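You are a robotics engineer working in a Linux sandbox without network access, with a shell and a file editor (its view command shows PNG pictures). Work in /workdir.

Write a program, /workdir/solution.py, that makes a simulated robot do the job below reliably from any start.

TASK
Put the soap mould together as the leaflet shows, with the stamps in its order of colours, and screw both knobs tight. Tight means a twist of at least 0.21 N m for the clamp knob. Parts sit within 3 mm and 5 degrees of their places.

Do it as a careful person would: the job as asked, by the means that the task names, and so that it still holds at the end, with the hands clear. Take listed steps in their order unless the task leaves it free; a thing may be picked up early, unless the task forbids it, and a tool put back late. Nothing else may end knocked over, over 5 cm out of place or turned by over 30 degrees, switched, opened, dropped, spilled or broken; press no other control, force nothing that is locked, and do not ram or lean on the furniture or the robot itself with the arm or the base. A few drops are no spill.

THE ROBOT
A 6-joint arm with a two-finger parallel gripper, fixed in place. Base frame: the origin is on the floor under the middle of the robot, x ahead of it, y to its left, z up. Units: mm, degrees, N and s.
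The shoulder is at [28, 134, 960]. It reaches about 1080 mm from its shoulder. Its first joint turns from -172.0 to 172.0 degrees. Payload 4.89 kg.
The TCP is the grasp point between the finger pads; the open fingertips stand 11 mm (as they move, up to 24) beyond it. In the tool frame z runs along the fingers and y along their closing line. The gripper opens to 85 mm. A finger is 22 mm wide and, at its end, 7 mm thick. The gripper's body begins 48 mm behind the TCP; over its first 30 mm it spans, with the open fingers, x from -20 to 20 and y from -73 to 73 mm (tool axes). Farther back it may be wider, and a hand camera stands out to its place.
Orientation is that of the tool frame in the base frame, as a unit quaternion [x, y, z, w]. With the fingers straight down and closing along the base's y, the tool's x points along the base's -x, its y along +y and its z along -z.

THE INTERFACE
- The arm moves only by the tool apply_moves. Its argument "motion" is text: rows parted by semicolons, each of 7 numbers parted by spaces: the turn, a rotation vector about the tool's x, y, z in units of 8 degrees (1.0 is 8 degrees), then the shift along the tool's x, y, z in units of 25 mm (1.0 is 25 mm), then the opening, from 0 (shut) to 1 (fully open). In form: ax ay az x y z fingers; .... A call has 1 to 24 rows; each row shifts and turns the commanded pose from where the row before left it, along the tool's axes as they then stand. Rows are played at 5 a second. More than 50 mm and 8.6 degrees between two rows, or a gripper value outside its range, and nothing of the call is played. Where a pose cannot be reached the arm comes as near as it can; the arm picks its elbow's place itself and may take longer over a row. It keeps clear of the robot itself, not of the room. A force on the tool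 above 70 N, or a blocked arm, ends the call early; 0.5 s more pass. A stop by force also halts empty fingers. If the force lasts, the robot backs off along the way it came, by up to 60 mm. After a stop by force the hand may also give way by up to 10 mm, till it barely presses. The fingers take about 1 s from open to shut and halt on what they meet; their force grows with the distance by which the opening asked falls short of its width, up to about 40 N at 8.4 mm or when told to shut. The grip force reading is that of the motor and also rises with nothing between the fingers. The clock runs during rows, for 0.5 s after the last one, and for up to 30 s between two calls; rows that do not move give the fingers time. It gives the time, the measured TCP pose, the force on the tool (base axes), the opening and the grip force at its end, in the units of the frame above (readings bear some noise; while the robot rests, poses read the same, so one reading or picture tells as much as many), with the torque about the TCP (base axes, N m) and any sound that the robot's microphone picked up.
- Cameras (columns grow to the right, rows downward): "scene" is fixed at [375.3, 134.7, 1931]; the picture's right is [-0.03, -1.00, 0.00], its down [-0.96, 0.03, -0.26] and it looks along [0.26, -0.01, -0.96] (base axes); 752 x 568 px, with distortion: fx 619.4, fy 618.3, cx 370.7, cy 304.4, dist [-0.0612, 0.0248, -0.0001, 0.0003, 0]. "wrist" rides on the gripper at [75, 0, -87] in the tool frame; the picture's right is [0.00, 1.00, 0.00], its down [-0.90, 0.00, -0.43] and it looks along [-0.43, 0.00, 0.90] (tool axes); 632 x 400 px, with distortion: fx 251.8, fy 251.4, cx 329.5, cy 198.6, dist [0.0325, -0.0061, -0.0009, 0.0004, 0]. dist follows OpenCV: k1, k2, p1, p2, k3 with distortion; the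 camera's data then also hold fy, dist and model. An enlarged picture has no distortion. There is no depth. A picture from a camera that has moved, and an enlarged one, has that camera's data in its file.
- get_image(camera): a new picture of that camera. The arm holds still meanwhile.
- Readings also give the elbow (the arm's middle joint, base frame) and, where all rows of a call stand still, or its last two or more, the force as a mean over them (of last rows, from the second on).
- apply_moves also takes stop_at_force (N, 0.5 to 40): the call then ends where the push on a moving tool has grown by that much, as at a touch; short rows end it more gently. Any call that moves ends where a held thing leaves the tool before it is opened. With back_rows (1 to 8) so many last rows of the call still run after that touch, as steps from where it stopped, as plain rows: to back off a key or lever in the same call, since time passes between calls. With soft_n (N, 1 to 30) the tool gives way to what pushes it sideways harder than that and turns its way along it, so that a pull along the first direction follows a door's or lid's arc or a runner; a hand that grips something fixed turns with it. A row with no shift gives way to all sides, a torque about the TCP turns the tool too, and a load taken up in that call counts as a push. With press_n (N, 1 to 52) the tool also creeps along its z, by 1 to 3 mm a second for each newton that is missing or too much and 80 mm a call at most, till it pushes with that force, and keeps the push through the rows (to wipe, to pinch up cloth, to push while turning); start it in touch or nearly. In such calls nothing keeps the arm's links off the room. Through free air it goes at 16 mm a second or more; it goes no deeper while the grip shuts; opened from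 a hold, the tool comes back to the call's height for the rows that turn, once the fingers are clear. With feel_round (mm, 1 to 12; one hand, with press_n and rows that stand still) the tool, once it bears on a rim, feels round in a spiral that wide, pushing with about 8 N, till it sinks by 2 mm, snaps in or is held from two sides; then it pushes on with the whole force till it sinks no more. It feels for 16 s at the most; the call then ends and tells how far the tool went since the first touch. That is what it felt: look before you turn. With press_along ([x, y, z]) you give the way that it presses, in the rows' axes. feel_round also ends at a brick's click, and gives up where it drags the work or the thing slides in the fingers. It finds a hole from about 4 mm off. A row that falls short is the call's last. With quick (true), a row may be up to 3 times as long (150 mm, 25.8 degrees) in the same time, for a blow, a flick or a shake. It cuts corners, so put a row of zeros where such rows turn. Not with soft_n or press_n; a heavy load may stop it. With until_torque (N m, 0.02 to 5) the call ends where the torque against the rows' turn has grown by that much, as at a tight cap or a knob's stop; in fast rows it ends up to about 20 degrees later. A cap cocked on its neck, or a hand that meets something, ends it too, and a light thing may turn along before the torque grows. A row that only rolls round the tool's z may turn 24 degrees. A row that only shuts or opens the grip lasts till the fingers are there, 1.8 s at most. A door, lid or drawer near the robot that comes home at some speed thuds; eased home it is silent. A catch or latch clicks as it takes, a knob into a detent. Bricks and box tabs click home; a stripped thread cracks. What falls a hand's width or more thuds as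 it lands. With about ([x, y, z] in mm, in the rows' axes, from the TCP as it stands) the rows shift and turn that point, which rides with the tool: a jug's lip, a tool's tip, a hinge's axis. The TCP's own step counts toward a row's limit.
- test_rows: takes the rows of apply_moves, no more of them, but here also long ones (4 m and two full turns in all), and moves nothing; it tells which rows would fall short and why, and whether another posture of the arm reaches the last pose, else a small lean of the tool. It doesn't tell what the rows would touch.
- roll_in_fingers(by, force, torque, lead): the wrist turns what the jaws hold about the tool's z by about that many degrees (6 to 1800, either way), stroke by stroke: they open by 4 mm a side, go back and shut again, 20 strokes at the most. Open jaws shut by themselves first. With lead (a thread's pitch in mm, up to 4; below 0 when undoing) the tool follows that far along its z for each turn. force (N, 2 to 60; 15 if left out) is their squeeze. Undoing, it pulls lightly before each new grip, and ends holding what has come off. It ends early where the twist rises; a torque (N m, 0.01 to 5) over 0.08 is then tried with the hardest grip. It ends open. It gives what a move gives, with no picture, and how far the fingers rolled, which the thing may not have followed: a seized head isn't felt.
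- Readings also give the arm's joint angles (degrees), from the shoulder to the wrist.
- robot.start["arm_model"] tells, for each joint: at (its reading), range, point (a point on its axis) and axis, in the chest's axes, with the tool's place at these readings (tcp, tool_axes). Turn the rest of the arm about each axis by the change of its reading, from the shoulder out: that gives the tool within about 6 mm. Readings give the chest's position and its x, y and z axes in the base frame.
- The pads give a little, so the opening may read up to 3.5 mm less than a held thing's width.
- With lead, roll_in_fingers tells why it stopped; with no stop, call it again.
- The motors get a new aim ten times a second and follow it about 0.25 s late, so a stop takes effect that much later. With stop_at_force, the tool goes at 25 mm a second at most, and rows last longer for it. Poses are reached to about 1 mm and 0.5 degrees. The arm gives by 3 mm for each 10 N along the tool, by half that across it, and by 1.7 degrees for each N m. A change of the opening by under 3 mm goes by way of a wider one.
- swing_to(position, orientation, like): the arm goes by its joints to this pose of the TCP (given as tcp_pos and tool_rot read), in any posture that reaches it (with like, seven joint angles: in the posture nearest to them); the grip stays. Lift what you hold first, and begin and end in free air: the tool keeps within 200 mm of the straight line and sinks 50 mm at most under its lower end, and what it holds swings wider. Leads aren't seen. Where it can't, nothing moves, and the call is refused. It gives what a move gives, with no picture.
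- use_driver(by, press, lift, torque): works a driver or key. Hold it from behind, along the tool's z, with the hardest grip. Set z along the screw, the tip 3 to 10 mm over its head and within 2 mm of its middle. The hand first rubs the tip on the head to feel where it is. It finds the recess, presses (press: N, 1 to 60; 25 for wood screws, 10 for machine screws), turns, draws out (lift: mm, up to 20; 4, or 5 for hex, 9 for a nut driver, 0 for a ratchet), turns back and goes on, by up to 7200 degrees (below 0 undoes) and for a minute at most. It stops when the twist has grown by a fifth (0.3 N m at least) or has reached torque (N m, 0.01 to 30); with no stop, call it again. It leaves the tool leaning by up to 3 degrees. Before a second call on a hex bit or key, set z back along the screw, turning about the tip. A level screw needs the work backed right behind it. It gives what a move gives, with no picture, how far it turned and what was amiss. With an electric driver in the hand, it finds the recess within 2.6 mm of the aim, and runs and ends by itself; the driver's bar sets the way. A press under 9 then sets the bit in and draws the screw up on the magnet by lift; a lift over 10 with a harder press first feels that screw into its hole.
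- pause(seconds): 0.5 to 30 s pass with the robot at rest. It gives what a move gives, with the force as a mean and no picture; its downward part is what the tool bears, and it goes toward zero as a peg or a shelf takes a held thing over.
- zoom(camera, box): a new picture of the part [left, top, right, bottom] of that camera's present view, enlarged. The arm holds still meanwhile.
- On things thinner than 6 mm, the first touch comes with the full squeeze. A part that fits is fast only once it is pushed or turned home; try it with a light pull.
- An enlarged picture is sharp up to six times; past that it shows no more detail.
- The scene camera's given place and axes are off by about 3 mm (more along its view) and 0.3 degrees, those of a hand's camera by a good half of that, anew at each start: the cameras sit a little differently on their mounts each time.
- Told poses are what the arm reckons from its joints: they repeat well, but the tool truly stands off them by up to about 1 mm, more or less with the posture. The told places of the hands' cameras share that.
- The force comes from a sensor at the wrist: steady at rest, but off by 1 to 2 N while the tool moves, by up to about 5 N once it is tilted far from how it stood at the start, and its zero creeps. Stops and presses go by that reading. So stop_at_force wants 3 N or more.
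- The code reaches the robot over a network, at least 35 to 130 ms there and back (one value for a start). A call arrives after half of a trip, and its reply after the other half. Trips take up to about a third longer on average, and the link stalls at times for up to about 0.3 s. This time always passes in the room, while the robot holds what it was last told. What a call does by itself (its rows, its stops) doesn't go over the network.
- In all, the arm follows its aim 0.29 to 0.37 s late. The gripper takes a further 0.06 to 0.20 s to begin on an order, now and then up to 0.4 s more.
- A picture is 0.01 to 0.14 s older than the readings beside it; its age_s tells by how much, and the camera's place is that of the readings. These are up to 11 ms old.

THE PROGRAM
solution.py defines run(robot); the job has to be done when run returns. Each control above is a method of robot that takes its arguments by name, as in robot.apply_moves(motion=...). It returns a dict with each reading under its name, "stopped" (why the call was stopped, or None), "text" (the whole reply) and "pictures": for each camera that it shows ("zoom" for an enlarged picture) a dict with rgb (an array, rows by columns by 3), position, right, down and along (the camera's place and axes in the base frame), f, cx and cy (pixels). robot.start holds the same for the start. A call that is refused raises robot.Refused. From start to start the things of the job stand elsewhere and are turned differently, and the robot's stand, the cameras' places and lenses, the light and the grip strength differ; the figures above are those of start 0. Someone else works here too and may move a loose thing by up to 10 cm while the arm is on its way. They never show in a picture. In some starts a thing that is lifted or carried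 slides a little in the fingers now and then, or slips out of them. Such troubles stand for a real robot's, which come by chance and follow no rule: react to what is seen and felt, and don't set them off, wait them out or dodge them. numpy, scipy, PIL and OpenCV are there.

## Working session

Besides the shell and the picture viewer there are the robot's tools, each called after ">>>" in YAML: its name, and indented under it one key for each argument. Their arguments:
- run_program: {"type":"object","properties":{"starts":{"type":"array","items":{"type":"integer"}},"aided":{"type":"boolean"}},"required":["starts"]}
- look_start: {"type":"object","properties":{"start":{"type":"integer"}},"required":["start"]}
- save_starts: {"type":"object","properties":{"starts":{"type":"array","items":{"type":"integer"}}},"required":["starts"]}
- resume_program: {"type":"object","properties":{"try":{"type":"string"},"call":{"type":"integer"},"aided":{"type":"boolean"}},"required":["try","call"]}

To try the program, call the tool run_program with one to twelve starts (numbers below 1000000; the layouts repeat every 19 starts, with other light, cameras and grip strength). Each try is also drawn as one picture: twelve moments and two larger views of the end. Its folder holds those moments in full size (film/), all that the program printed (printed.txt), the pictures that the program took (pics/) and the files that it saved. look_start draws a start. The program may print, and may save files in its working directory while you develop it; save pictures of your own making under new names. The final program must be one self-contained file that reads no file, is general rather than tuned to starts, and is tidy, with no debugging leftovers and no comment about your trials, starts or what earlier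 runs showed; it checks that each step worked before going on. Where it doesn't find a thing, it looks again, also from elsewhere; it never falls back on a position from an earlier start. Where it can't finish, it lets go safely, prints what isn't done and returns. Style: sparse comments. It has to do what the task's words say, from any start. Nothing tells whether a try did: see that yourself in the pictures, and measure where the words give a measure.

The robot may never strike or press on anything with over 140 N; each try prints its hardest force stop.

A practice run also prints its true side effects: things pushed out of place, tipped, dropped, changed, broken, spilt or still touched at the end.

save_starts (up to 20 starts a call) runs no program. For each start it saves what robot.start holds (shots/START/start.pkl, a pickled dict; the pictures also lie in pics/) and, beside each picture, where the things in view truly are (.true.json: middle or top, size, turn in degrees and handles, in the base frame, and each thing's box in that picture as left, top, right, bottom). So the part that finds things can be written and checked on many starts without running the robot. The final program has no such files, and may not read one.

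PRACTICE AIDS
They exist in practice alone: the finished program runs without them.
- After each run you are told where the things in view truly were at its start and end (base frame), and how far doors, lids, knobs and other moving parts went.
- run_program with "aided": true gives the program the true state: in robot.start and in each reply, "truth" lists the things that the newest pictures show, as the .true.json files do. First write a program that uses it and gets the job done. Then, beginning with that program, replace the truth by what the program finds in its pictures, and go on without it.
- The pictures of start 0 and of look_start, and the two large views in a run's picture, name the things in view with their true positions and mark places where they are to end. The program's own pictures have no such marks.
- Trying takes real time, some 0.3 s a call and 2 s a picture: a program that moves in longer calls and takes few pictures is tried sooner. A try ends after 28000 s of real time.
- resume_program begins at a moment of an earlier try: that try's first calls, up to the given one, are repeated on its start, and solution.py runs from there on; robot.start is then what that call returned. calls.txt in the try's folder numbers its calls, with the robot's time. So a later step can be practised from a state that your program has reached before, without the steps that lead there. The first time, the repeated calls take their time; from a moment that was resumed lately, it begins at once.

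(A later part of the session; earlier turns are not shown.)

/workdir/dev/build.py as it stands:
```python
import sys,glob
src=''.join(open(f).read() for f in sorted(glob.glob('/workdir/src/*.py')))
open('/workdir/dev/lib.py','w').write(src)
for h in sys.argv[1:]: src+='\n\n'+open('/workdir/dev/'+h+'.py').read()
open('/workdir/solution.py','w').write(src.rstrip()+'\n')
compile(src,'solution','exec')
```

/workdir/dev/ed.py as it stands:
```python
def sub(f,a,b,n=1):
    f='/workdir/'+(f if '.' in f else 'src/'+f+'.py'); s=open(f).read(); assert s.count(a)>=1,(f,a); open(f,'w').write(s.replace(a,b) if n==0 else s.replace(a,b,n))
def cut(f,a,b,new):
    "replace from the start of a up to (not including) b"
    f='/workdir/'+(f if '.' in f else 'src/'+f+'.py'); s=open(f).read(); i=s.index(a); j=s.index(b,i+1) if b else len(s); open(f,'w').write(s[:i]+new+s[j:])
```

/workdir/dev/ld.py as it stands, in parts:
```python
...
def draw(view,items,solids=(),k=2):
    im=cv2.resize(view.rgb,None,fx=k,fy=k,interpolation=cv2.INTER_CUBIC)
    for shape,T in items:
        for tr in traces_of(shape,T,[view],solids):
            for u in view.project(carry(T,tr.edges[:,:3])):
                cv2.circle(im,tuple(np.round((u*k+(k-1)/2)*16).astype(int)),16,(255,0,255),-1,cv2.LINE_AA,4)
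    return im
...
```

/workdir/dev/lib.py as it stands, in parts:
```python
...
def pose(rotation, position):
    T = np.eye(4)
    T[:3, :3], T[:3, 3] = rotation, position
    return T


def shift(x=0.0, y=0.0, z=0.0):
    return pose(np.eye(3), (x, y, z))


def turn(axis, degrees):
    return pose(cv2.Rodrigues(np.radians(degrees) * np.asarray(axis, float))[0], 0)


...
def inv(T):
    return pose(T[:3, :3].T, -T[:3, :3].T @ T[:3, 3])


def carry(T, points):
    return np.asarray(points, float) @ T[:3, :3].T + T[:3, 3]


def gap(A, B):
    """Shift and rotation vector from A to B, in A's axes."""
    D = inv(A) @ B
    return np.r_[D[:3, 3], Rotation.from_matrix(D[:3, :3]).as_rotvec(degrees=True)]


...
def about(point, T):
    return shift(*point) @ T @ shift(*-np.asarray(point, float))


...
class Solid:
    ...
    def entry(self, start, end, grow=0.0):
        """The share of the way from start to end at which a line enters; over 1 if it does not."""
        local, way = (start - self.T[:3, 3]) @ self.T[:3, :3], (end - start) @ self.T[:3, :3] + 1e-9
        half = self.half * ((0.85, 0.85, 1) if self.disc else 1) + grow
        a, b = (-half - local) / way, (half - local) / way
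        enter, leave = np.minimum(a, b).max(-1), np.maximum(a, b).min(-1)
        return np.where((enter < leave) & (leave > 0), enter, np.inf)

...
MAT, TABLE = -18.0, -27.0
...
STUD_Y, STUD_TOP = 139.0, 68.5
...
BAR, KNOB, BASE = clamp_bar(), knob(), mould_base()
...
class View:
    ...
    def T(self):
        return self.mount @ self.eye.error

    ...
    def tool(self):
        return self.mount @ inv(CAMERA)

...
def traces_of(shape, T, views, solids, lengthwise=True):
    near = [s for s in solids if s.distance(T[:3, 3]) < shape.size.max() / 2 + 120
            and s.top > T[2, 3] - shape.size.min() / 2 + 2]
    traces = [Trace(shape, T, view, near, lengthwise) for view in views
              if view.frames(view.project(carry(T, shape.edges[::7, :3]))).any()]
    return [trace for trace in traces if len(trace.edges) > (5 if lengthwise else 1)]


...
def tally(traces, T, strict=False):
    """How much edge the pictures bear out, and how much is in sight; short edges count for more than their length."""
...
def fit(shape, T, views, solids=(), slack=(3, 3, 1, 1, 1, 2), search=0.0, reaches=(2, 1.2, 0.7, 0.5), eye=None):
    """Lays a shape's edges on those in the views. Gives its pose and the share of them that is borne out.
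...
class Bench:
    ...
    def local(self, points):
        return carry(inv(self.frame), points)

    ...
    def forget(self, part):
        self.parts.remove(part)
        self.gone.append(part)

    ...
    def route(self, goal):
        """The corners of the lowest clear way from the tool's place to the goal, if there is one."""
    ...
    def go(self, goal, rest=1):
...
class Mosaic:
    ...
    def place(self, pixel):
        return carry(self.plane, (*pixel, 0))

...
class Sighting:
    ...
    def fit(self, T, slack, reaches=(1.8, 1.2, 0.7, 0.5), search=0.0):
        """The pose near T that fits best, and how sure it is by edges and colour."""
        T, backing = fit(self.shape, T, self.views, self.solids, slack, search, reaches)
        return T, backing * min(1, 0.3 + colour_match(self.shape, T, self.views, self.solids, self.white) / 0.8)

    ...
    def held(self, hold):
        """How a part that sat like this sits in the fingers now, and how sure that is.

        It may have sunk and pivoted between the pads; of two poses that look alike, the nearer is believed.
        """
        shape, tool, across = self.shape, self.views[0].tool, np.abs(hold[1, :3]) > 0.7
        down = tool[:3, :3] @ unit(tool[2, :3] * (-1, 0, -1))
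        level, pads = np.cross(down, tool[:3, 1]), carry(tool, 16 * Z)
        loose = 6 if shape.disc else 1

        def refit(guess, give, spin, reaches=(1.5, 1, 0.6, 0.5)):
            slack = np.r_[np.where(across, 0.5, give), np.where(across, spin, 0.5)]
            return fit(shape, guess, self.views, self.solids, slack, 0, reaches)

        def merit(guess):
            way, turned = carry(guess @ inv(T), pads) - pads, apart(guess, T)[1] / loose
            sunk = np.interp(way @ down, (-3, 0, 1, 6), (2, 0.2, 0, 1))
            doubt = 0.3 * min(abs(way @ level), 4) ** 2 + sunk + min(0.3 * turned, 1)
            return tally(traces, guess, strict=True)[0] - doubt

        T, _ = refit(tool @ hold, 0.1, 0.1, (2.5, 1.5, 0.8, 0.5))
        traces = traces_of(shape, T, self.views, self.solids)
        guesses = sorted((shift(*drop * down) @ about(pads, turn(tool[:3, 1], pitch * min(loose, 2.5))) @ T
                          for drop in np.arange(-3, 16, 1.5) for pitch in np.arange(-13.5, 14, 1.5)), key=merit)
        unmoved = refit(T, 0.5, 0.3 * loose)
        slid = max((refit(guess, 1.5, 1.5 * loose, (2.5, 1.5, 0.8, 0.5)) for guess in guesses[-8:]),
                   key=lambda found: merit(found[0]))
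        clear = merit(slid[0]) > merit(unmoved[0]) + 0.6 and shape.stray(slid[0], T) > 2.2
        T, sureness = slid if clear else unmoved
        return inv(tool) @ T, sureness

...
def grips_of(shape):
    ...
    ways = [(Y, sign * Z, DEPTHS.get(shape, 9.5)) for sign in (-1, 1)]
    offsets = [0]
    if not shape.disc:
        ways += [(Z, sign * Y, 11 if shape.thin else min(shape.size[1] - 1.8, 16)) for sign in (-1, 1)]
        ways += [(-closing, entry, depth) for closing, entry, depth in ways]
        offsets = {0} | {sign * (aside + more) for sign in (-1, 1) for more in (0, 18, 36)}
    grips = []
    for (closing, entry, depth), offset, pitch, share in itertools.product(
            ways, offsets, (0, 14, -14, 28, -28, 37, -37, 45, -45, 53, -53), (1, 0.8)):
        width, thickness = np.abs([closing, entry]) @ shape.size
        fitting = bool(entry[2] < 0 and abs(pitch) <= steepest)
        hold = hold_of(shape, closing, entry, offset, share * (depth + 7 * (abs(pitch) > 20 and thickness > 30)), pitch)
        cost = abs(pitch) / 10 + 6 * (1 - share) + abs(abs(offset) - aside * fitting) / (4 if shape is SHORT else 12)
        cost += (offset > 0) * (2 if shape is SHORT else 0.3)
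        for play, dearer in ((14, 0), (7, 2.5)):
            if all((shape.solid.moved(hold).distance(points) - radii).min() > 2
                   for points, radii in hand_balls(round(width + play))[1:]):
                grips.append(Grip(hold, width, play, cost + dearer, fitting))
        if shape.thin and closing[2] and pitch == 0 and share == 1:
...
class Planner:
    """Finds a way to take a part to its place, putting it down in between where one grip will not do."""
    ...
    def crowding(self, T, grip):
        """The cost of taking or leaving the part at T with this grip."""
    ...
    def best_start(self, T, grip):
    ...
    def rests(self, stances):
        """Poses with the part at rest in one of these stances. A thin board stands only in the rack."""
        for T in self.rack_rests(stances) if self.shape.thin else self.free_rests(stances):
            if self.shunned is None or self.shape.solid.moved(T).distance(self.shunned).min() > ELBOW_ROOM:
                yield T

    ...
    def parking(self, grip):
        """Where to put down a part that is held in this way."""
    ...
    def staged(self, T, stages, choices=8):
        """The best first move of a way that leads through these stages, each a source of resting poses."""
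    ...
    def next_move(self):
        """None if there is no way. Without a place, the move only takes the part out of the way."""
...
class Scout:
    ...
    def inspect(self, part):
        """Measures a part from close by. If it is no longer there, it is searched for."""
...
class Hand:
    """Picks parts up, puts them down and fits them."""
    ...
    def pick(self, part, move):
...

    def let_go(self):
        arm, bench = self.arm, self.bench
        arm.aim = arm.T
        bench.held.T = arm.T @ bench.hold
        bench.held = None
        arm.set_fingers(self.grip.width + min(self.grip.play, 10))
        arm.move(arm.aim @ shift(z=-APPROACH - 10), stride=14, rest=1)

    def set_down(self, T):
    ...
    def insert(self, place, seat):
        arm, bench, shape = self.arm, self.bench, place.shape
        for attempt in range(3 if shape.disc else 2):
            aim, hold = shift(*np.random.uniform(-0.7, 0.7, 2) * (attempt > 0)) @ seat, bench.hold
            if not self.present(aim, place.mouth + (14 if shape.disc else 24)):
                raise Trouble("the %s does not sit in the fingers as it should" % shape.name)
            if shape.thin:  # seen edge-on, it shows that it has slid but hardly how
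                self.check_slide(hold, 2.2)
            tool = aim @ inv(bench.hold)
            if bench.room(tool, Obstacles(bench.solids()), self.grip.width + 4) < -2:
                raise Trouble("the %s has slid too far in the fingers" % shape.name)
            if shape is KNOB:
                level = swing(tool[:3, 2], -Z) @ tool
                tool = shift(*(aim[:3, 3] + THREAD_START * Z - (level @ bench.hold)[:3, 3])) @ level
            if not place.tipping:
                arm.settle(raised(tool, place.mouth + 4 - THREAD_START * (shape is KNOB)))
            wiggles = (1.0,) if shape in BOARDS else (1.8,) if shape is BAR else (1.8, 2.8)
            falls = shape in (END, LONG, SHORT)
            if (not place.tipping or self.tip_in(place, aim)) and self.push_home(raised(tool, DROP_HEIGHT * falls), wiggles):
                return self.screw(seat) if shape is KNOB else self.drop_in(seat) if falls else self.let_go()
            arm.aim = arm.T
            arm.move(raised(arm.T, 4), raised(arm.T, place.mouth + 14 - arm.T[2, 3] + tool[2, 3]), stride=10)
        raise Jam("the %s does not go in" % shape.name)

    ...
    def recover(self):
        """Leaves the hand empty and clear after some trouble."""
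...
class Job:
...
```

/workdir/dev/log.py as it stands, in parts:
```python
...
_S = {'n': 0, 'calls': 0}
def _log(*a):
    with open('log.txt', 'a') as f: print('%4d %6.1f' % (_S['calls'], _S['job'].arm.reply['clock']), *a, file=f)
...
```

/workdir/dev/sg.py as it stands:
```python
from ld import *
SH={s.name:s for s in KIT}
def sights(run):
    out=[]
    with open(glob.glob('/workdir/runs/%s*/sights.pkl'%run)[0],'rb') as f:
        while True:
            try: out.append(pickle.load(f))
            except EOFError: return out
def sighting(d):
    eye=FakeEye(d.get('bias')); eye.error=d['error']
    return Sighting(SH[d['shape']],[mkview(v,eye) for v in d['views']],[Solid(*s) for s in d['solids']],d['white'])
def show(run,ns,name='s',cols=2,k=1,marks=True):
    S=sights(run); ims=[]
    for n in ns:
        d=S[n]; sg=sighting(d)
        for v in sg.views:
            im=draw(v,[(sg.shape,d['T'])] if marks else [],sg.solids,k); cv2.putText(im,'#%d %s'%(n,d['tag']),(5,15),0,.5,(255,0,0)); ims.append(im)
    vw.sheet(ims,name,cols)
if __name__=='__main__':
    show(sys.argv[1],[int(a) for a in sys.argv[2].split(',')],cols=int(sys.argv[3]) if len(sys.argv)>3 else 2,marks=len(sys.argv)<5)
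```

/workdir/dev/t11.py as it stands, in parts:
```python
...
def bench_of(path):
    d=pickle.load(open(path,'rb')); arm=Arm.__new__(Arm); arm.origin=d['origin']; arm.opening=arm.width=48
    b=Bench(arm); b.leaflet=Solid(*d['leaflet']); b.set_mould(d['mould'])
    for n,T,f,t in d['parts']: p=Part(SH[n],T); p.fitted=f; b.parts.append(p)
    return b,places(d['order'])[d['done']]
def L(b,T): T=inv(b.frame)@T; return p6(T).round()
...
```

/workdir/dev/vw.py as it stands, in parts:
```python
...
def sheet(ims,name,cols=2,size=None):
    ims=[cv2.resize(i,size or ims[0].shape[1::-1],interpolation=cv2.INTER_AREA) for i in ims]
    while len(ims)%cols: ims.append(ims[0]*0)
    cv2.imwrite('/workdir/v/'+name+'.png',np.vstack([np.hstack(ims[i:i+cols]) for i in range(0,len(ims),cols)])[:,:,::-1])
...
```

View /workdir/v/s.png

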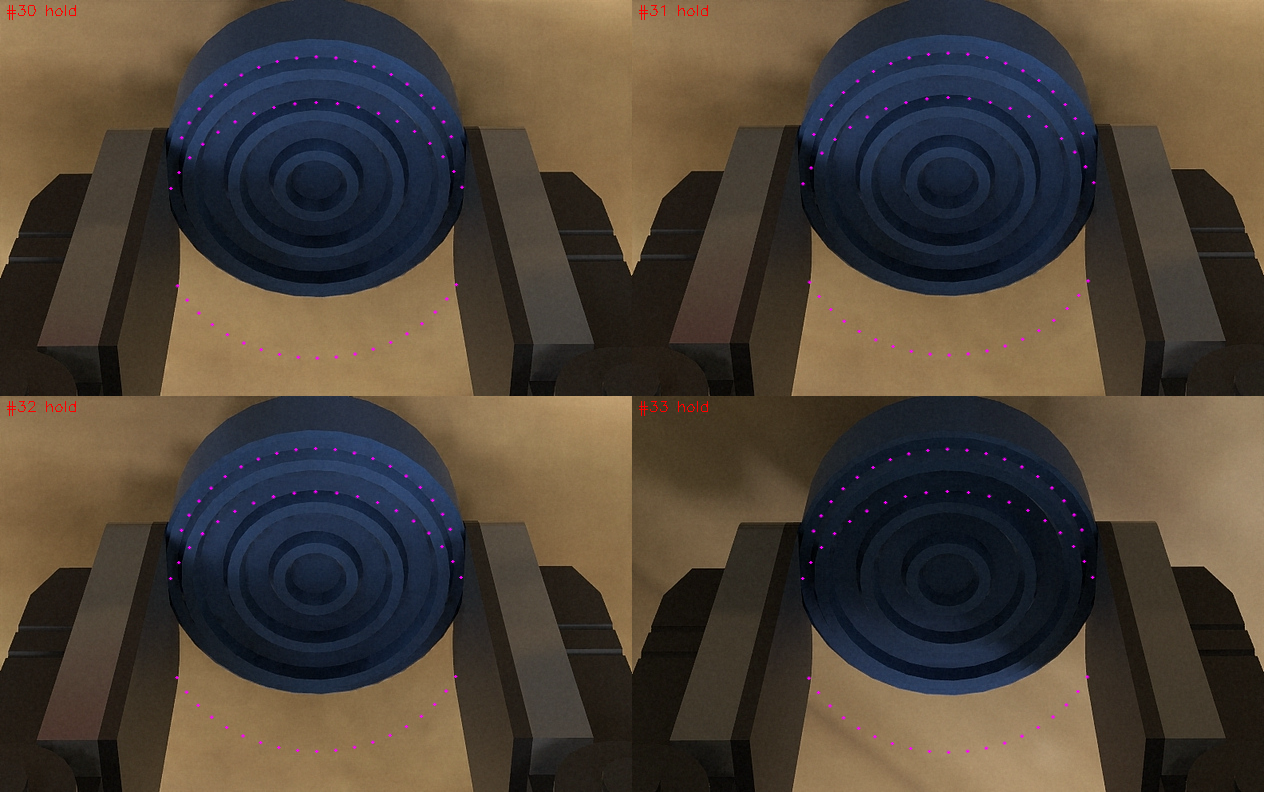

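```bash
cd /workdir && cat > dev/t21.py <<'E'
from sg import *
S=sights('034_start205'); d=S[30]; sg=sighting(d); tool=sg.views[0].tool; T=d['T0']
tr=traces_of(sg.shape,T,sg.views,sg.solids)
res=[]
for x in np.arange(-9,9.1,1.5):
  for z in np.arange(-3,12,1.5):
    for p in (-30,-20,-10,0,10,20,30):
        G=tool@shift(x,0,z)@about((0,0,16),turn(Y,p))@inv(tool)@T
        res.append((tally(tr,G,True)[0],x,z,p,G))
res.sort(key=lambda r:-r[0])
for r in res[:8]:
    G,s=fit(sg.shape,r[4],sg.views,sg.solids,(1.5,1.5,1.5,5,5,5),0,(2.5,1.5,.8,.5))
    D=inv(tool)@G; H=inv(tool)@T
    print(np.round(r[:4],1),(D-H)[:3,3].round(1),gap(np.eye(4),D@inv(H))[3:].round(1),round(s,2),np.round(tally(tr,G,True),1))
print(tally(tr,T,True))
E
./py dev/t21.py; grep -h SLID runs/034*/log.txt | sed 's/  */ /g' | cut -c1-100; grep -h "hold#" runs/034*/log.txt | awk '{for(i=1;i<=NF;i++) if($i=="w"){s=$(i-1); w=$(i+1)}; if(s<0.8) print}' | sed 's/  */ /g' | cut -c1-100
```

```text
[7.7 6.  3.  0. ] [5.5 0.  3.8] [-0.  -0.3 -0. ] 0.88 [ 9.3 10.5]
[6.  4.5 6.  0. ] [5.2 0.  4.2] [-0.  -0.6 -0. ] 0.88 [ 9.2 10.5]
[6. 3. 9. 0.] [3.3 0.1 8.8] [-0.3  1.   0. ] 0.85 [ 6.5 10.5]
[  5.9  -1.5   3.  -30. ] [-3.6  0.   2.5] [ -0.1 -29.8  -0. ] 0.63 [ 5.9 10.5]
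[  5.9  -1.5   6.  -20. ] [-2.7 -0.1  5.5] [  0.8 -20.2   0.1] 0.75 [ 5.9 10.5]
[ 5.8  1.5  1.5 10. ] [ 2.2 -0.2  3. ] [ 0.8 17.3 -0.1] 0.78 [ 5.3 10.5]
[ 5.7 -3.  10.5 10. ] [-2.3 -0.  10.5] [-0.1 11.6  0. ] 0.82 [ 7.1 10.5]
[  5.7  -3.    9.  -20. ] [-4.3 -0.1  8.6] [  0.6 -20.2   0.1] 0.74 [ 5.8 10.5]
(np.float64(4.483115727370137), np.float64(10.52331294650965))
 657 867.7 hold#104 [ 0. -0. 4. -0. 0.2 0. ] 0.94 w 36.0 SLID
 212 277.1 hold#30 [ 0.1 0. 0.3 0. -1.9 0. ] 0.89 w 33.8 SLID
 419 577.0 hold#69 [ 0.9 0.2 2. 0. 1.1 -0.1] 0.95 w 10.0 SLID
 331 428.9 hold#54 [-0.7 0.6 -0.7 0.3 2. -0.1] 0.93 w 11.9 SLID
 334 435.3 hold#55 [-0.2 -0.2 -4.9 -0.1 -2.5 0.1] 0.95 w 11.9 SLID
 451 600.6 hold#73 [-0.2 0.3 3.5 0.1 -1.2 -0.1] 0.92 w 10.1 SLID
 150 190.8 hold#17 [-0.3 0.1 -0.1 -0. 1.8 -0. ] 0.89 w 33.5 SLID
 315 415.1 hold#48 [-0.2 0.1 6.1 0. -0.2 0.1] 0.96 w 12.0 SLID
 379 500.8 hold#59 [ 0.3 0. 3.1 0. 2.5 -0. ] 0.95 w 10.0 SLID
 416 546.7 hold#65 [-0.3 0.2 3. -0.4 -2.5 -0. ] 0.96 w 4.0 SLID
 421 554.2 hold#66 [-0.3 0. 3. -0. -2.4 0. ] 0.96 w 4.0 SLID
 522 683.7 hold#82 [-0.6 0.1 2. -0. -2.2 -0. ] 0.93 w 4.0 SLID
 273 358.4 hold#43 [-0.1 -0.1 7.2 -0.1 -0.1 0.1] 0.95 w 11.9 SLID
 606 791.6 hold#100 [0.8 0.1 5.7 0.1 1.7 0. ] 0.92 w 4.0 SLID
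 778 1196.8 hold#126 [-0.6 0. -0.1 0. 2.4 -0. ] 0.95 w 29.7 SLID
 467 650.2 hold#73 [-1.9 -0. 4. -0. -5.5 0. ] 0.94 w 10.0 SLID
 471 656.7 hold#74 [ 0.9 -0. -1. -0.1 2.1 -0.1] 0.94 w 10.0 SLID
 194 254.2 hold#27 [-0.2 0.3 0.2 -0. 2.8 0. ] 0.88 w 33.6 SLID
 196 258.4 hold#28 [-0.9 -0.1 1.8 0. -2.8 -0. ] 0.89 w 33.6 SLID
 359 463.9 hold#59 [ 0.2 -0.2 -5.1 -0.1 -2. 0.1] 0.96 w 12.0 SLID
 479 637.3 hold#77 [-0. 0. 3.2 0. -0.1 0.1] 0.92 w 10.1 SLID
 203 261.9 hold#30 [-0.2 0. -0. -0. -1.1 -0. ] 0.73 w 33.6 
 215 284.2 hold#31 [ 0.1 0. 0.1 -0. -0.6 -0. ] 0.72 w 33.6 
 227 306.1 hold#32 [ 0.1 -0. 0.1 -0. -0.6 -0. ] 0.71 w 33.6 
 241 335.8 hold#33 [-0. -0.1 0. 0. -0.5 0. ] 0.75 w 33.6 
```

```bash
cd /workdir && cat > /tmp/e2.py <<'E'
from ed import *
sub('f_find','It may have sunk and pivoted between the pads; of two poses','It may have sunk, shifted and pivoted between the pads; of two poses')
sub('f_find','doubt = 0.3 * min(abs(way @ level), 4) ** 2 + sunk','doubt = 0.3 / loose * min(abs(way @ level), 4) ** 2 + sunk')
cut('f_find','        guesses = sorted((shift(*drop * down)','        unmoved = refit(','''        steps = [about(pads, turn(tool[:3, 1], pitch * min(loose, 2.5))) for pitch in np.arange(-13.5, 14, 1.5)]
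        steps += [shift(*aside * level) for aside in np.arange(-9, 9.1, 1.5) if aside]
        guesses = sorted((shift(*drop * down) @ step @ T for drop in np.arange(-3, 16, 1.5) for step in steps), key=merit)
''')
E
./py /tmp/e2.py && python dev/build.py log && cat > dev/t22.py <<'E'
from sg import *
import os
for r in sorted(glob.glob('/workdir/runs/%s*'%sys.argv[1]))[int(sys.argv[2])::2]:
    name=os.path.basename(r); S=sights(name); t=time.time(); k=0
    for n,d in enumerate(S):
        if d['tag']!='hold': continue
        sg=sighting(d); tool=sg.views[0].tool; H,s=sg.held(inv(tool)@d['T0']); k+=1
        old=inv(tool)@d['T']; D=H@inv(old)
        diff=np.r_[(H-old)[:3,3],gap(np.eye(4),D)[3:]]
        if np.abs(diff).max()>1.0: print(name,n,d['shape'],diff.round(1),'old',(old-inv(tool)@d['T0'])[:3,3].round(1),round(s,2),flush=True)
    print(name,k,'holds %.1f s each'%((time.time()-t)/k),flush=True)
E
(timeout 560 ./py dev/t22.py 034 0 > /tmp/o0.txt 2>&1 &  timeout 560 ./py dev/t22.py 034 1 > /tmp/o1.txt 2>&1; wait); cat /tmp/o0.txt /tmp/o1.txt
```

```text
034_start190 17 green stamp [-1.1 -0.   1.8 -0.  -1.2  0. ] old [-0.4  0.3 -0. ] 0.84
034_start190 48 holds 0.7 s each
034_start193 52 holds 1.0 s each
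034_start197 48 holds 0.9 s each
034_start199 46 holds 0.7 s each
034_start201 43 mould side [-0.5  0.1  3.8  0.1 -0.   0. ] old [-0.1 -0.1  7.2] 0.9
034_start201 54 holds 0.8 s each
034_start207 22 blue stamp [-1.1  0.1  1.5 -0.1 -0.9  0. ] old [-0.4  0.2 -0.1] 0.89
034_start207 46 holds 0.9 s each
034_start191 66 mould end [-0.9  0.   1.3  0.  -0.6 -0. ] old [-0.1 -0.   0.1] 0.93
034_start191 46 holds 0.6 s each
034_start195 54 mould side [-0.9 -0.2 -4.4 -0.1 -3.2  0.2] old [-0.7  0.6 -0.7] 0.95
034_start195 52 holds 0.9 s each
034_start198 52 holds 1.0 s each
034_start200 46 holds 0.8 s each
034_start205 30 blue stamp [ 5.7 -0.   3.8  0.   0.8  0. ] old [-0.2  0.  -0. ] 0.88
034_start205 31 blue stamp [ 5.5 -0.1  3.7 -0.   0.4 -0. ] old [0.1 0.  0.1] 0.88
034_start205 32 blue stamp [ 5.4 -0.   3.6  0.   0.   0. ] old [ 0.1 -0.   0.1] 0.88
034_start205 73 mould end [ 0.8 -0.  -1.2 -0.   0.6 -0.1] old [-1.9 -0.   4. ] 0.94
034_start205 75 mould end [-0.5 -0.  -0.1  0.  -1.6  0. ] old [ 0.3  0.  -0.2] 0.9
034_start205 55 holds 0.8 s each
034_start214 58 mould side [ 0.5 -0.3 -5.3 -0.1 -1.8  0.1] old [-0.9  0.4 -0.7] 0.96
034_start214 53 holds 0.9 s each
```

```bash
cd /workdir && cat > /tmp/e3.py <<'E'
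from ed import *
sub('f_find','doubt = 0.3 / loose * min(abs(way @ level), 4) ** 2 + sunk','doubt = min(0.3 * (way @ level) ** 2, 4.8 / loose) + sunk')
E
./py /tmp/e3.py && python dev/build.py log; show(){ awk -v a=$2 -v b=$3 '$2>=a && $2<=b' runs/034_start$1/log.txt | sed 's/{.stopped.: "stopped in row \([0-9]*\): the force on the tool changed[^}]*}/row\1/; s/  */ /g' | grep -v "stock.* 0\.[0-5].$" | cut -c1-165; echo; }; show 201 335 380; cat > dev/t23.py <<'E'
from sg import *
def look(run,n):
    S=sights(run); d=S[n]; sg=sighting(d); tool=sg.views[0].tool; T=d['T0']
    tr=traces_of(sg.shape,T,sg.views,sg.solids)
    H,s=sg.held(inv(tool)@T)
    for tag,G in (('T0',T),('old',d['T']),('new',tool@H)):
        print(run,n,tag,((inv(tool)@G)-(inv(tool)@T))[:3,3].round(1),np.round(tally(tr,G,True),1),np.round(tally(traces_of(sg.shape,G,sg.views,sg.solids),G,True),1))
    return sg,d['T'],tool@H
look('034_start191',66); look('034_start207',22); look('034_start190',17); look('034_start205',30)
sg,A,B=look('034_start201',43)
vw.sheet([draw(v,[(sg.shape,T)],sg.solids,1) for T in (A,B) for v in sg.views],'s',len(sg.views))
E
./py dev/t23.py
```

```text
 257 335.5 inspect#40 mould side [-200.1 -0.1 4.7 179.7 -0.1 90. ] [-0. -0.1 -0. ] 0.98
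 257 335.5 plan final c6.9 play 7 tool [-200.3 -0.1 37.3 -179.7 0.1 -90. ] -> [ 78. -0. 50.1 -180. -0. 90. ]
 261 341.7 pick#41 [ 0.1 0.2 -0.3 0. 0.1 0. ] 0.97
 269 350.1 hold#42 [-0.1 0.1 -0.1 0.1 -0. -0.1] 0.96 w 11.9 
 273 358.4 hold#43 [-0.1 -0.1 7.2 -0.1 -0.1 0.1] 0.95 w 11.9 SLID
 276 366.0 tip True F [-4.6 1.7 6.4] M [-0.04, -0.07, 0.0]
 277 367.2 push True [0.4 0.6 0.7] F [-3.5 1. 6.4] w 11.9
 281 370.1 advance#44 [ 0.1 -0. -0.2 -0.2 -0.2 -0. ] 0.97
 281 370.1 PLACE 9 mould side
 287 377.4 inspect#45 mould side [-229. 57.8 5.1 -179.6 -0. -88.7] [ 0.1 -0.1 -0.5] 0.99
 287 377.4 plan final c0.9 play 14 tool [-229.2 57.8 34.1 -179.6 -0. -88.7] -> [ -78. -0. 46.5 -180. -0. 90. ]

034_start191 66 T0 [0. 0. 0.] [18.1 23.1] [18.1 23.1]
034_start191 66 old [-0.1 -0.   0.1] [18.1 23.1] [18.1 23.1]
034_start191 66 new [-1.  -0.   1.4] [19.1 23.1] [19.5 23.3]
034_start207 22 T0 [0. 0. 0.] [ 3.3 10.5] [ 3.3 10.5]
034_start207 22 old [-0.4  0.2 -0.1] [ 7.1 10.5] [ 7.1 10.5]
034_start207 22 new [-0.4  0.2 -0.1] [ 7.1 10.5] [ 7.1 10.5]
034_start190 17 T0 [0. 0. 0.] [ 4.9 10.7] [ 4.9 10.7]
034_start190 17 old [-0.4  0.3 -0. ] [ 7.6 10.7] [ 7.4 10.6]
034_start190 17 new [-0.4  0.3 -0. ] [ 7.6 10.7] [ 7.4 10.6]
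034_start205 30 T0 [0. 0. 0.] [ 4.5 10.5] [ 4.5 10.5]
034_start205 30 old [-0.2  0.  -0. ] [ 5.5 10.5] [ 5.5 10.5]
034_start205 30 new [5.5 0.  3.8] [ 9.3 10.5] [9.3 9.9]
034_start201 43 T0 [0. 0. 0.] [ 9.9 36.9] [ 9.9 36.9]
034_start201 43 old [-0.1 -0.1  7.2] [31.2 36.9] [32.5 37.8]
034_start201 43 new [-0.6  0.1 11. ] [27.  36.9] [28.  38.5]
```

View /workdir/v/s.png

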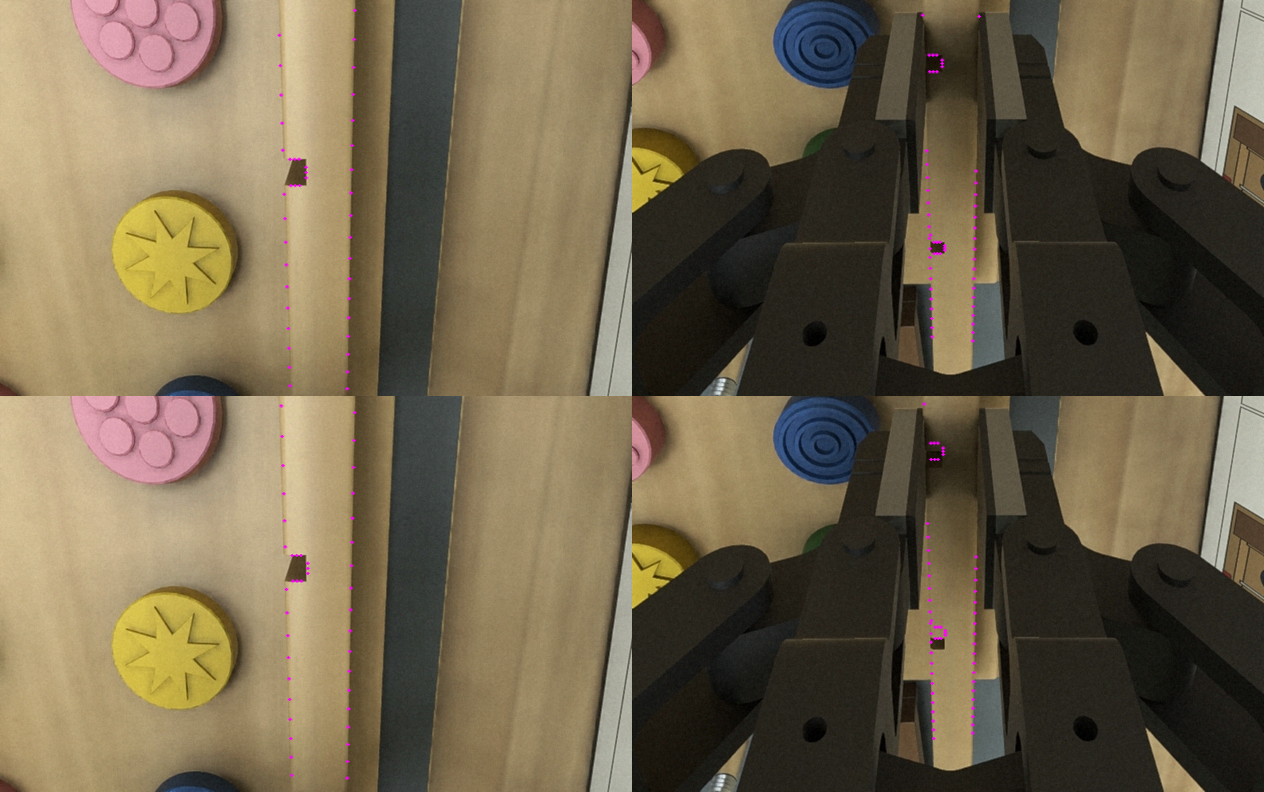

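```bash
cd /workdir && cat > /tmp/e4.py <<'E'
from ed import *
cut('f_find','        steps = [about(pads, turn(tool[:3, 1], pitch * min','        unmoved = refit(','''        pivots = [about(pads, turn(tool[:3, 1], pitch * min(loose, 2.5))) for pitch in np.arange(-13.5, 14, 1.5)]
        asides = [shift(*aside * level) for aside in np.arange(-9, 9.1, 1.5) if abs(aside) > 2]
        guesses = []
        for steps, count in ((pivots, 10), (asides, 3)):
            poses = [shift(*drop * down) @ step @ T for drop in np.arange(-3, 16, 1.5) for step in steps]
            guesses += sorted(poses, key=merit)[-count:]
''')
sub('f_find','for guess in guesses[-8:]),','for guess in guesses),')
E
./py /tmp/e4.py && python dev/build.py log; (timeout 560 ./py dev/t22.py 034 0 > /tmp/o0.txt 2>&1 &  timeout 560 ./py dev/t22.py 034 1 > /tmp/o1.txt 2>&1; wait); cat /tmp/o0.txt /tmp/o1.txt | grep -v holds
```

```text
034_start195 54 mould side [-1.2 -0.2 -4.2 -0.1 -3.5  0.2] old [-0.7  0.6 -0.7] 0.95
034_start205 3 pink stamp [-0.9 -0.1  1.7  0.  -2.  -0. ] old [0.9 0.  0.7] 0.84
034_start205 30 blue stamp [ 5.7 -0.   3.8  0.   0.8  0. ] old [-0.2  0.  -0. ] 0.88
034_start205 31 blue stamp [ 5.5 -0.1  3.7 -0.   0.4 -0. ] old [0.1 0.  0.1] 0.88
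034_start205 32 blue stamp [ 5.4 -0.   3.6  0.   0.   0. ] old [ 0.1 -0.   0.1] 0.88
034_start205 75 mould end [-0.5 -0.  -0.1  0.  -1.6  0. ] old [ 0.3  0.  -0.2] 0.9
034_start214 58 mould side [-1.  -0.2 -3.6 -0.1 -2.9  0.2] old [-0.9  0.4 -0.7] 0.91
```

```bash
cd /workdir; show(){ awk -v a=$2 -v b=$3 '$2>=a && $2<=b' runs/034_start$1/log.txt | sed 's/{.stopped.: "stopped in row \([0-9]*\): the force on the tool changed[^}]*}/row\1/; s/  */ /g' | grep -E "inspect|TROUBLE|PLACE|stock.* 0\.[89].$|plan|held thing" | cut -c1-150; echo; }; show 190 175 222; show 190 885 930; show 201 465 510; show 201 630 690; show 214 190 245
```

```text
 135 175.4 PLACE 3 green stamp
 139 181.1 inspect#15 green stamp [ 204.4 -308.7 -20.6 -0. -0.1 -0.1] [-0.7 -0. -0. ] 0.94
 139 181.1 plan final c4.4 play 14 tool [ 199.5 -308.7 1.7 -180. 28.1 179.9] -> [ 34.6 -85.7 28.2 -179.9 27.9 120. ]
 149 193.0 apply_moves {'stopped': 'stopped in row 16: the held thing left the tool; the commanded pose is now the measured one'} F [-0.4, -0.1, -0.1]
 149 197.9 TROUBLE the move ended early: stopped in row 16: the held thing left the tool; the commanded pose is now the measured one
 167 209.9 stock#18 green stamp [ 50. -109.9 6.3 -0.1 -0.1 -0.1] 0.96
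 167 209.9 stock#19 green stamp [ 50. -109.9 6.3 -0.1 -0.1 -0.1] 0.96
 171 216.2 inspect#21 green stamp [ 49.8 -109.8 6.4 -0.1 -0.1 -0.1] [-0.3 0. 0.1] 0.92
 171 216.2 plan final c0.0 play 14 tool [ 49.7 -109.8 26.2 -179.9 0.1 164.9] -> [ 37.1 -90. 25.8 180. -0.1 -180. ]

 671 887.0 inspect#106 clamp bar [ 84.5 -463.8 -15.2 0.7 -0.6 43.8] [-0.5 0.4 0.7] 0.94
 671 887.0 plan final c0.4 play 14 tool [ 84.5 -464.2 8.2 179.3 0.6 -136.2] -> [ 0.1 -139. 65.6 180. -0.1 -180. ]
 686 905.0 apply_moves {'stopped': 'stopped in row 7: the held thing left the tool; the commanded pose is now the measured one'} F [1.2, 5.9, -0.4] w 
 686 907.9 TROUBLE the move ended early: stopped in row 7: the held thing left the tool; the commanded pose is now the measured one
 703 915.8 stock#109 clamp bar [ 55.8 -464.6 -12.5 -0.1 -2.6 46.1] 0.94
 708 925.4 inspect#113 clamp bar [ 55. -464.4 -11.4 1.7 -3.2 46.2] [-0.3 0.7 1.2] 0.96
 708 925.4 plan final c0.5 play 14 tool [ 54.6 -465.8 12. 178.3 3.2 -133.8] -> [ 0.1 -139. 65.6 180. -0.1 -180. ]

 353 467.4 inspect#56 mould end [-60.2 259.1 2.3 0.8 -0. -0. ] [-0.1 0.1 0. ] 0.98
 353 467.4 plan final c1.3 play 14 tool [-33.2 258.7 30.8 179.2 0. 180. ] -> [ 27. -123. 48.5 180. -0. 180. ]
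 368 484.0 apply_moves {'stopped': 'stopped in row 7: the held thing left the tool; the commanded pose is now the measured one'} F [-0.8, -0.5, 2.4] w
 368 486.8 TROUBLE the move ended early: stopped in row 7: the held thing left the tool; the commanded pose is now the measured one
 385 494.3 stock#59 mould end [-60.3 259.1 2.5 0.6 0. -0.3] 0.97
 389 502.8 inspect#63 mould end [-60.3 259. 2.3 0.6 0.1 -0.3] [-0. -0.1 -0.2] 0.98
 389 502.8 plan final c1.3 play 14 tool [-33.2 258.6 30.7 179.4 -0.1 179.7] -> [ 27. -123. 48.5 180. -0. 180. ]

 489 631.4 inspect#81 short divider [-60.3 379.9 2.3 0.5 -0.2 -0. ] [-0.3 -0.3 -0.2] 0.96
 489 631.4 plan final c3.1 play 14 tool [-44.4 379.6 30.7 179.5 0.2 180. ] -> [ 16. 60. 48.4 180. -0. 180. ]
 504 648.4 apply_moves {'stopped': 'stopped in row 10: the held thing left the tool; the commanded pose is now the measured one'} F [-1.0, 1.0, 3.3] w
 504 651.6 TROUBLE the move ended early: stopped in row 10: the held thing left the tool; the commanded pose is now the measured one
 521 659.2 stock#84 short divider [-50.1 305.5 -3.1 -89.9 0. 179.8] 0.95
 521 659.2 stock#86 short divider [-50.1 305.5 -3.1 -89.9 0.1 179.8] 0.95
 525 671.7 inspect#88 short divider [-60.3 419. 2.2 -0.5 0.1 180. ] [ 0.2 0.2 -0.5] 0.87
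 525 671.7 plan final c3.2 play 14 tool [-44.3 418.7 30.6 179.5 0.1 180. ] -> [ 16. 60. 48.4 180. -0. 180. ]

 150 195.6 inspect#20 blue stamp [ 15.3 -549.7 -20.3 -0.1 0. 0. ] [0.2 0.4 0.4] 0.94
 150 195.6 plan final c2.1 play 14 tool [ 13.7 -548. 1.5 -179.9 14. 135. ] -> [ -39.2 89.4 27.9 180. 14. -165. ]
 163 212.4 apply_moves {'stopped': 'stopped in row 22: the held thing left the tool; the commanded pose is now the measured one', 'heard': 'thud'} F [
 163 218.5 TROUBLE the move ended early: stopped in row 22: the held thing left the tool; the commanded pose is now the measured one
 181 228.7 stock#23 blue stamp [-59.1 84.3 6.2 0.1 -0. 0. ] 0.94
 181 228.7 stock#24 blue stamp [-59.1 84.3 6.2 0.1 -0. 0. ] 0.94
 185 234.9 inspect#27 blue stamp [-59.2 84.3 6.6 -0. -0. 0. ] [-0.1 0. 0.3] 0.94
 185 234.9 plan final c0.0 play 14 tool [ -59.2 84.3 26.5 -179.9 0. -165. ] -> [ -37. 90. 25.9 180. -0. -165. ]
```

```bash
cd /workdir && cat > /tmp/e5.py <<'E'
from ed import *
sub('g_plan','''            ways, offsets, (0, 14, -14, 28, -28, 37, -37, 45, -45, 53, -53), (1, 0.8)):
        width, thickness = np.abs([closing, entry]) @ shape.size
        fitting = bool(entry[2] < 0 and abs(pitch) <= steepest)''','''            ways, offsets, (0, 14, -14, 28, -28, 37, -37, 45, -45, 53, -53), (1, 0.8) + (0.5,) * (shape is KNOB)):
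        width, thickness = np.abs([closing, entry]) @ shape.size
        fitting = bool(entry[2] < 0 and abs(pitch) <= steepest and share > 0.5)''')
sub('h_job','''    def let_go(self):''','''    def skirt(self, seat):
        """Carries the held part round the front of the mould, rather than over its open cells."""
        bench = self.bench
        start, goal = (bench.local(T[:3, 3])[1] for T in (bench.held.T, seat))
        if start * goal < 0:
            for y in np.sign([start, goal]) * 200:
                corner = pose(seat[:3, :3], carry(bench.frame, (-140, y, STUD_TOP + 10))) @ inv(bench.hold)
                if bench.route(corner):
                    bench.go(corner, rest=0)

    def let_go(self):''')
sub('h_job','''        arm, bench, shape = self.arm, self.bench, place.shape
        for attempt''','''        arm, bench, shape = self.arm, self.bench, place.shape
        if shape is KNOB:
            self.skirt(seat)
        for attempt''')
E
./py /tmp/e5.py && cat > dev/flip.py <<'E'
class _Done(Exception): pass
def _park_insert(hand, place, seat):
    part = hand.bench.held
    _log('RECOVERED', place.shape.name, 'up', (hand.arm.T @ hand.bench.hold)[2, 2].round(2))
    hand.set_down(Planner(hand.bench, part, None).parking(hand.grip)); part.used = True
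    _S['job'].scout.inspect(part)
    raise _Done()
Hand.insert = _park_insert
_choose = Job.choose
def _choose2(job, place):
    hide = [p for p in job.bench.parts if p in _S['spare']]
    for p in hide: p.fitted = True
    try: return _choose(job, place)
    finally:
        for p in hide: p.fitted = False
Job.choose = _choose2
_fill3 = Job.fill
def _fill4(job, place):
    bench = job.bench; _S['spare'] = []
    part = _choose(job, place); _S['spare'] = [p for p in bench.parts if p.shape is place.shape and p is not part]
    try:
        for stances in ([turn(Y, 90), turn(Y, -90)] if part.shape.disc else [turn(X, 90), turn(X, -90)], [turn(X, 180)]):
            job.arm.opening = place.shape.size[1] + 14
            job.scout.inspect(part)
            P = Planner(bench, part, None); m = P.staged(part.T, [functools.partial(P.rests, stances)])
            _log('FLIP', part.shape.name, m.cost)
            if m.cost == np.inf: break
            job.hand.pick(part, m); job.hand.set_down(m.end)
        bench.forget(part)
    except Trouble as t:
        _log('FLIPFAIL', t); job.hand.recover()
    try: _fill3(job, place)
    except _Done: pass
    except Trouble as t:
        _log('FAILED', place.shape.name, t)
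        try: job.hand.recover()
        except Trouble: pass
Job.fill = _fill4
E
cat > dev/r.py <<'E'
ONLY=[0,1,16,18]
ROUNDS=7
E
python dev/build.py log flip r && cat > dev/t24.py <<'E'
from t11 import *
def chain(b,p,pl):
    for k in range(6):
        t=time.time(); m=Planner(b,p,pl).next_move()
        if not m: print('  NONE',round(time.time()-t)); return
        print('  ','F' if m.final else 'stage','c%.1f'%m.cost,'hold',m.grip.hold[:3,3].round(),'w',m.grip.width,'tool',L(b,m.start@inv(m.grip.hold)),'->',L(b,m.end@inv(m.grip.hold))[3:],'part',L(b,m.end),round(time.time()-t),'s')
        p.T=m.end
        if m.final: return
for st in ('00','16','18'):
  for stance in (turn(X,180),turn(X,90)):
    b,pl=bench_of('runs/034_start200/state%s.pkl'%st); p=[p for p in b.parts if p.shape is pl.shape and not p.fitted][0]
    h=np.abs(stance[2,:3])@pl.shape.size/2
    p.T=b.frame@shift(160,-500,TABLE+h)@turn(Z,20)@stance; print(pl.shape.name,L(b,p.T)); chain(b,p,pl)
for xy in ((37,30),(45,35),(30,24),(-37,-90),(-46,-96)):
    b,pl=bench_of('runs/034_start200/state18.pkl'); p=[p for p in b.parts if p.shape is pl.shape and not p.fitted][0]
    p.T=b.frame@shift(*xy,21); print('cell',xy); chain(b,p,pl)
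E
./py dev/t24.py | cut -c1-200
```

```text
pink stamp [ 160. -500.  -21.  180.    0.   20.]
  NONE 53
pink stamp [ 160. -500.  -10.   90.    0.   20.]
  NONE 0
clamp bar [ 160. -500.  -17.  180.    0.   20.]
   stage c12.8 hold [10.  0. 24.] w 36.0 tool [ 154. -502.    8. -180.   37. -160.] -> [ 180.  -53. -135.] part [  70. -280.   75.   45.  -90.    0.] 1 s
   stage c6.5 hold [-10.   0.  24.] w 36.0 tool [  52. -298.   81. -180.   53. -135.] -> [-180.  -37.  135.] part [  10. -280.   -8.    0.    0.  -45.] 0 s
   F c0.0 hold [ 0.  0. 23.] w 36.0 tool [  10. -280.   15. -180.    0.  135.] -> [ 180.   -0. -180.] part [  0. 139.  42.   0.   0.   0.] 0 s
clamp bar [ 160. -500.   -9.   90.    0.   20.]
   stage c13.2 hold [-7.  0. 21.] w 19.5 tool [ 153. -503.   12.  180.  -37.   20.] -> [180.  53. 180.] part [  70. -280.   75.  -90.   90.    0.] 0 s
   stage c6.4 hold [-10.   0.  24.] w 36.0 tool [  70. -255.   81.  180.   53.   90.] -> [-180.  -37.  135.] part [  10. -280.   -8.    0.    0.  -45.] 0 s
   F c0.0 hold [ 0.  0. 23.] w 36.0 tool [  10. -280.   15. -180.    0.  135.] -> [ 180.   -0. -180.] part [  0. 139.  42.   0.   0.   0.] 0 s
knob [ 160. -500.  -18.  180.    0.   20.]
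   stage c19.8 hold [-6.  0. 20.] w 32.0 tool [ 149. -504.   -1.  180.  -53.   20.] -> [180.  37. 180.] part [  70. -340.   -2.    0.   90.    0.] 3 s
   stage c9.1 hold [-6.  0. 20.] w 32.0 tool [  87. -340.   10.  180.   37.   -0.] -> [180. -53. 180.] part [ -20. -340.   -9.    0.    0.   -0.] 1 s
   F c0.0 hold [ 0.  0. 18.] w 32.0 tool [ -20. -340.    9. -180.    0.  135.] -> [ 180.   -0. -180.] part [  0. 139.  61.   0.   0.   0.] 0 s
knob [ 160. -500.  -11.   90.    0.   20.]
  NONE 1
cell (37, 30)
   F c6.0 hold [ 0.  0. 21.] w 32.0 tool [  37.   30.   42. -180.    0.  -90.] -> [ 180.   -0. -180.] part [  0. 139.  61.   0.   0.   0.] 0 s
cell (45, 35)
  NONE 5
cell (30, 24)
  NONE 7
cell (-37, -90)
   F c6.0 hold [ 0.  0. 21.] w 32.0 tool [-37. -90.  42. 180.   0.  90.] -> [ 180.   -0. -180.] part [  0. 139.  61.   0.   0.   0.] 0 s
cell (-46, -96)
  NONE 4/workdir/dev/t24.py:6: UserWarning: Gimbal lock detected. Setting third angle to zero since it is not possible to uniquely determine all angles.
  print('  ','F' if m.final else 'stage','c%.1f'%m.cost,'hold',m.grip.hold[:3,3].round(),'w',m.grip.width,'tool',L(b,m.start@inv(m.grip.hold)),'->',L(b,m.end@inv(m.grip.hold))[3:],'part',L(b,m.end),round(time.time()-t),'s')
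```

```bash
cd /workdir && cat > dev/t25.py <<'E'
from t11 import *
import warnings; warnings.simplefilter('ignore')
b,pl=bench_of('runs/034_start200/state00.pkl'); p=[p for p in b.parts if p.shape is pl.shape and not p.fitted][0]
print([(q.shape.name,L(b,q.T)[:2].tolist()) for q in b.parts if L(b,q.T)[1]<-350])
p.T=b.frame@shift(160,-500,TABLE+6)@turn(X,180)
P=Planner(b,p,pl)
rest=next(P.rests([turn(Y,90),turn(Y,-90)])); print(L(b,rest))
for g in grips_of(pl.shape):
    if g.play==14: print(np.round(g.cost,1),g.hold[:3,3].round(1),gap(np.eye(4),g.hold)[3:].round(),'start',np.round(P.best_start(p.T,g)[0],1),'rest',np.round(P.crowding(rest,g),1),np.round(P.best_start(rest,g)[0],1))
E
./py dev/t25.py | cut -c1-200
```

```text
[('clamp bar', [0.0, -416.0]), ('blue stamp', [134.0, -351.0]), ('pink stamp', [-136.0, -455.0]), ('knob', [-91.0, -574.0]), ('knob', [67.0, -484.0])]
[ 190. -550.  -10.    0.   90.    0.]
0.0 [ 0.   0.  19.9] [  0. 180.   0.] start inf rest inf inf
0.0 [ 0.   0.  19.9] [0. 0. 0.] start 0.0 rest inf inf
1.2 [ 0.   0.  21.8] [  0. 180.   0.] start inf rest inf inf
1.2 [ 0.   0.  21.8] [0. 0. 0.] start 0.0 rest inf inf
1.4 [-3.   0.  21.8] [  0. 166.   0.] start inf rest inf inf
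1.4 [ 3.   0.  21.8] [  -0. -166.   -0.] start inf rest inf inf
1.4 [-3.   0.  21.8] [  0. -14.   0.] start 0.4 rest inf inf
1.4 [ 3.   0.  21.8] [ 0. 14.  0.] start 0.4 rest inf inf
2.6 [-3.5  0.  23.6] [  0. 166.   0.] start inf rest inf inf
2.6 [ 3.5  0.  23.6] [  -0. -166.   -0.] start inf rest inf inf
2.6 [-3.5  0.  23.6] [  0. -14.   0.] start 0.4 rest inf inf
2.6 [ 3.5  0.  23.6] [ 0. 14.  0.] start 0.4 rest inf inf
2.8 [-6.1  0.  22. ] [  0. 152.   0.] start inf rest inf inf
2.8 [ 6.1  0.  22. ] [  -0. -152.   -0.] start inf rest inf inf
2.8 [-6.1  0.  22. ] [  0. -28.   0.] start 0.9 rest inf inf
2.8 [ 6.1  0.  22. ] [ 0. 28.  0.] start 0.7 rest inf inf
3.7 [-7.6  0.  21.5] [  0. 143.   0.] start inf rest inf inf
3.7 [ 7.6  0.  21.5] [  -0. -143.   -0.] start inf rest inf inf
3.7 [-7.6  0.  21.5] [  0. -37.   0.] start 1.2 rest inf inf
3.7 [ 7.6  0.  21.5] [ 0. 37.  0.] start 0.9 rest inf inf
4.0 [-7.   0.  23.7] [  0. 152.   0.] start inf rest inf inf
4.0 [ 7.   0.  23.7] [  -0. -152.   -0.] start inf rest inf inf
4.0 [-7.   0.  23.7] [  0. -28.   0.] start 0.9 rest inf inf
4.0 [ 7.   0.  23.7] [ 0. 28.  0.] start 0.7 rest inf inf
4.5 [-8.5  0.  20.9] [  0. 135.   0.] start inf rest inf inf
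4.5 [ 8.5  0.  20.9] [  -0. -135.   -0.] start inf rest inf inf
4.5 [-8.5  0.  20.9] [  0. -45.   0.] start 1.4 rest 1.2 1.2
4.5 [ 8.5  0.  20.9] [ 0. 45.  0.] start 1.2 rest inf 2.3
4.9 [-8.8  0.  23. ] [  0. 143.   0.] start inf rest inf inf
4.9 [ 8.8  0.  23. ] [  -0. -143.   -0.] start inf rest inf inf
4.9 [-8.8  0.  23. ] [  0. -37.   0.] start 1.2 rest inf inf
4.9 [ 8.8  0.  23. ] [ 0. 37.  0.] start 0.9 rest inf inf
5.3 [-8.2  0.  21.3] [  0. 127.   0.] start inf rest inf inf
5.3 [ 8.2  0.  21.3] [  -0. -127.   -0.] start inf rest inf inf
5.3 [-8.2  0.  21.3] [  0. -53.   0.] start 1.9 rest 1.0 1.0
5.3 [ 8.2  0.  21.3] [ 0. 53.  0.] start inf rest inf 2.1
5.7 [-9.9  0.  22.2] [  0. 135.   0.] start inf rest inf inf
5.7 [ 9.9  0.  22.2] [  -0. -135.   -0.] start inf rest inf inf
5.7 [-9.9  0.  22.2] [  0. -45.   0.] start 1.4 rest 1.2 1.2
5.7 [ 9.9  0.  22.2] [ 0. 45.  0.] start 1.2 rest inf 2.3
6.5 [-9.7  0.  22.4] [  0. 127.   0.] start inf rest inf inf
6.5 [ 9.7  0.  22.4] [  -0. -127.   -0.] start inf rest inf inf
6.5 [-9.7  0.  22.4] [  0. -53.   0.] start 1.9 rest 1.0 1.0
6.5 [ 9.7  0.  22.4] [ 0. 53.  0.] start inf rest inf 2.1
```

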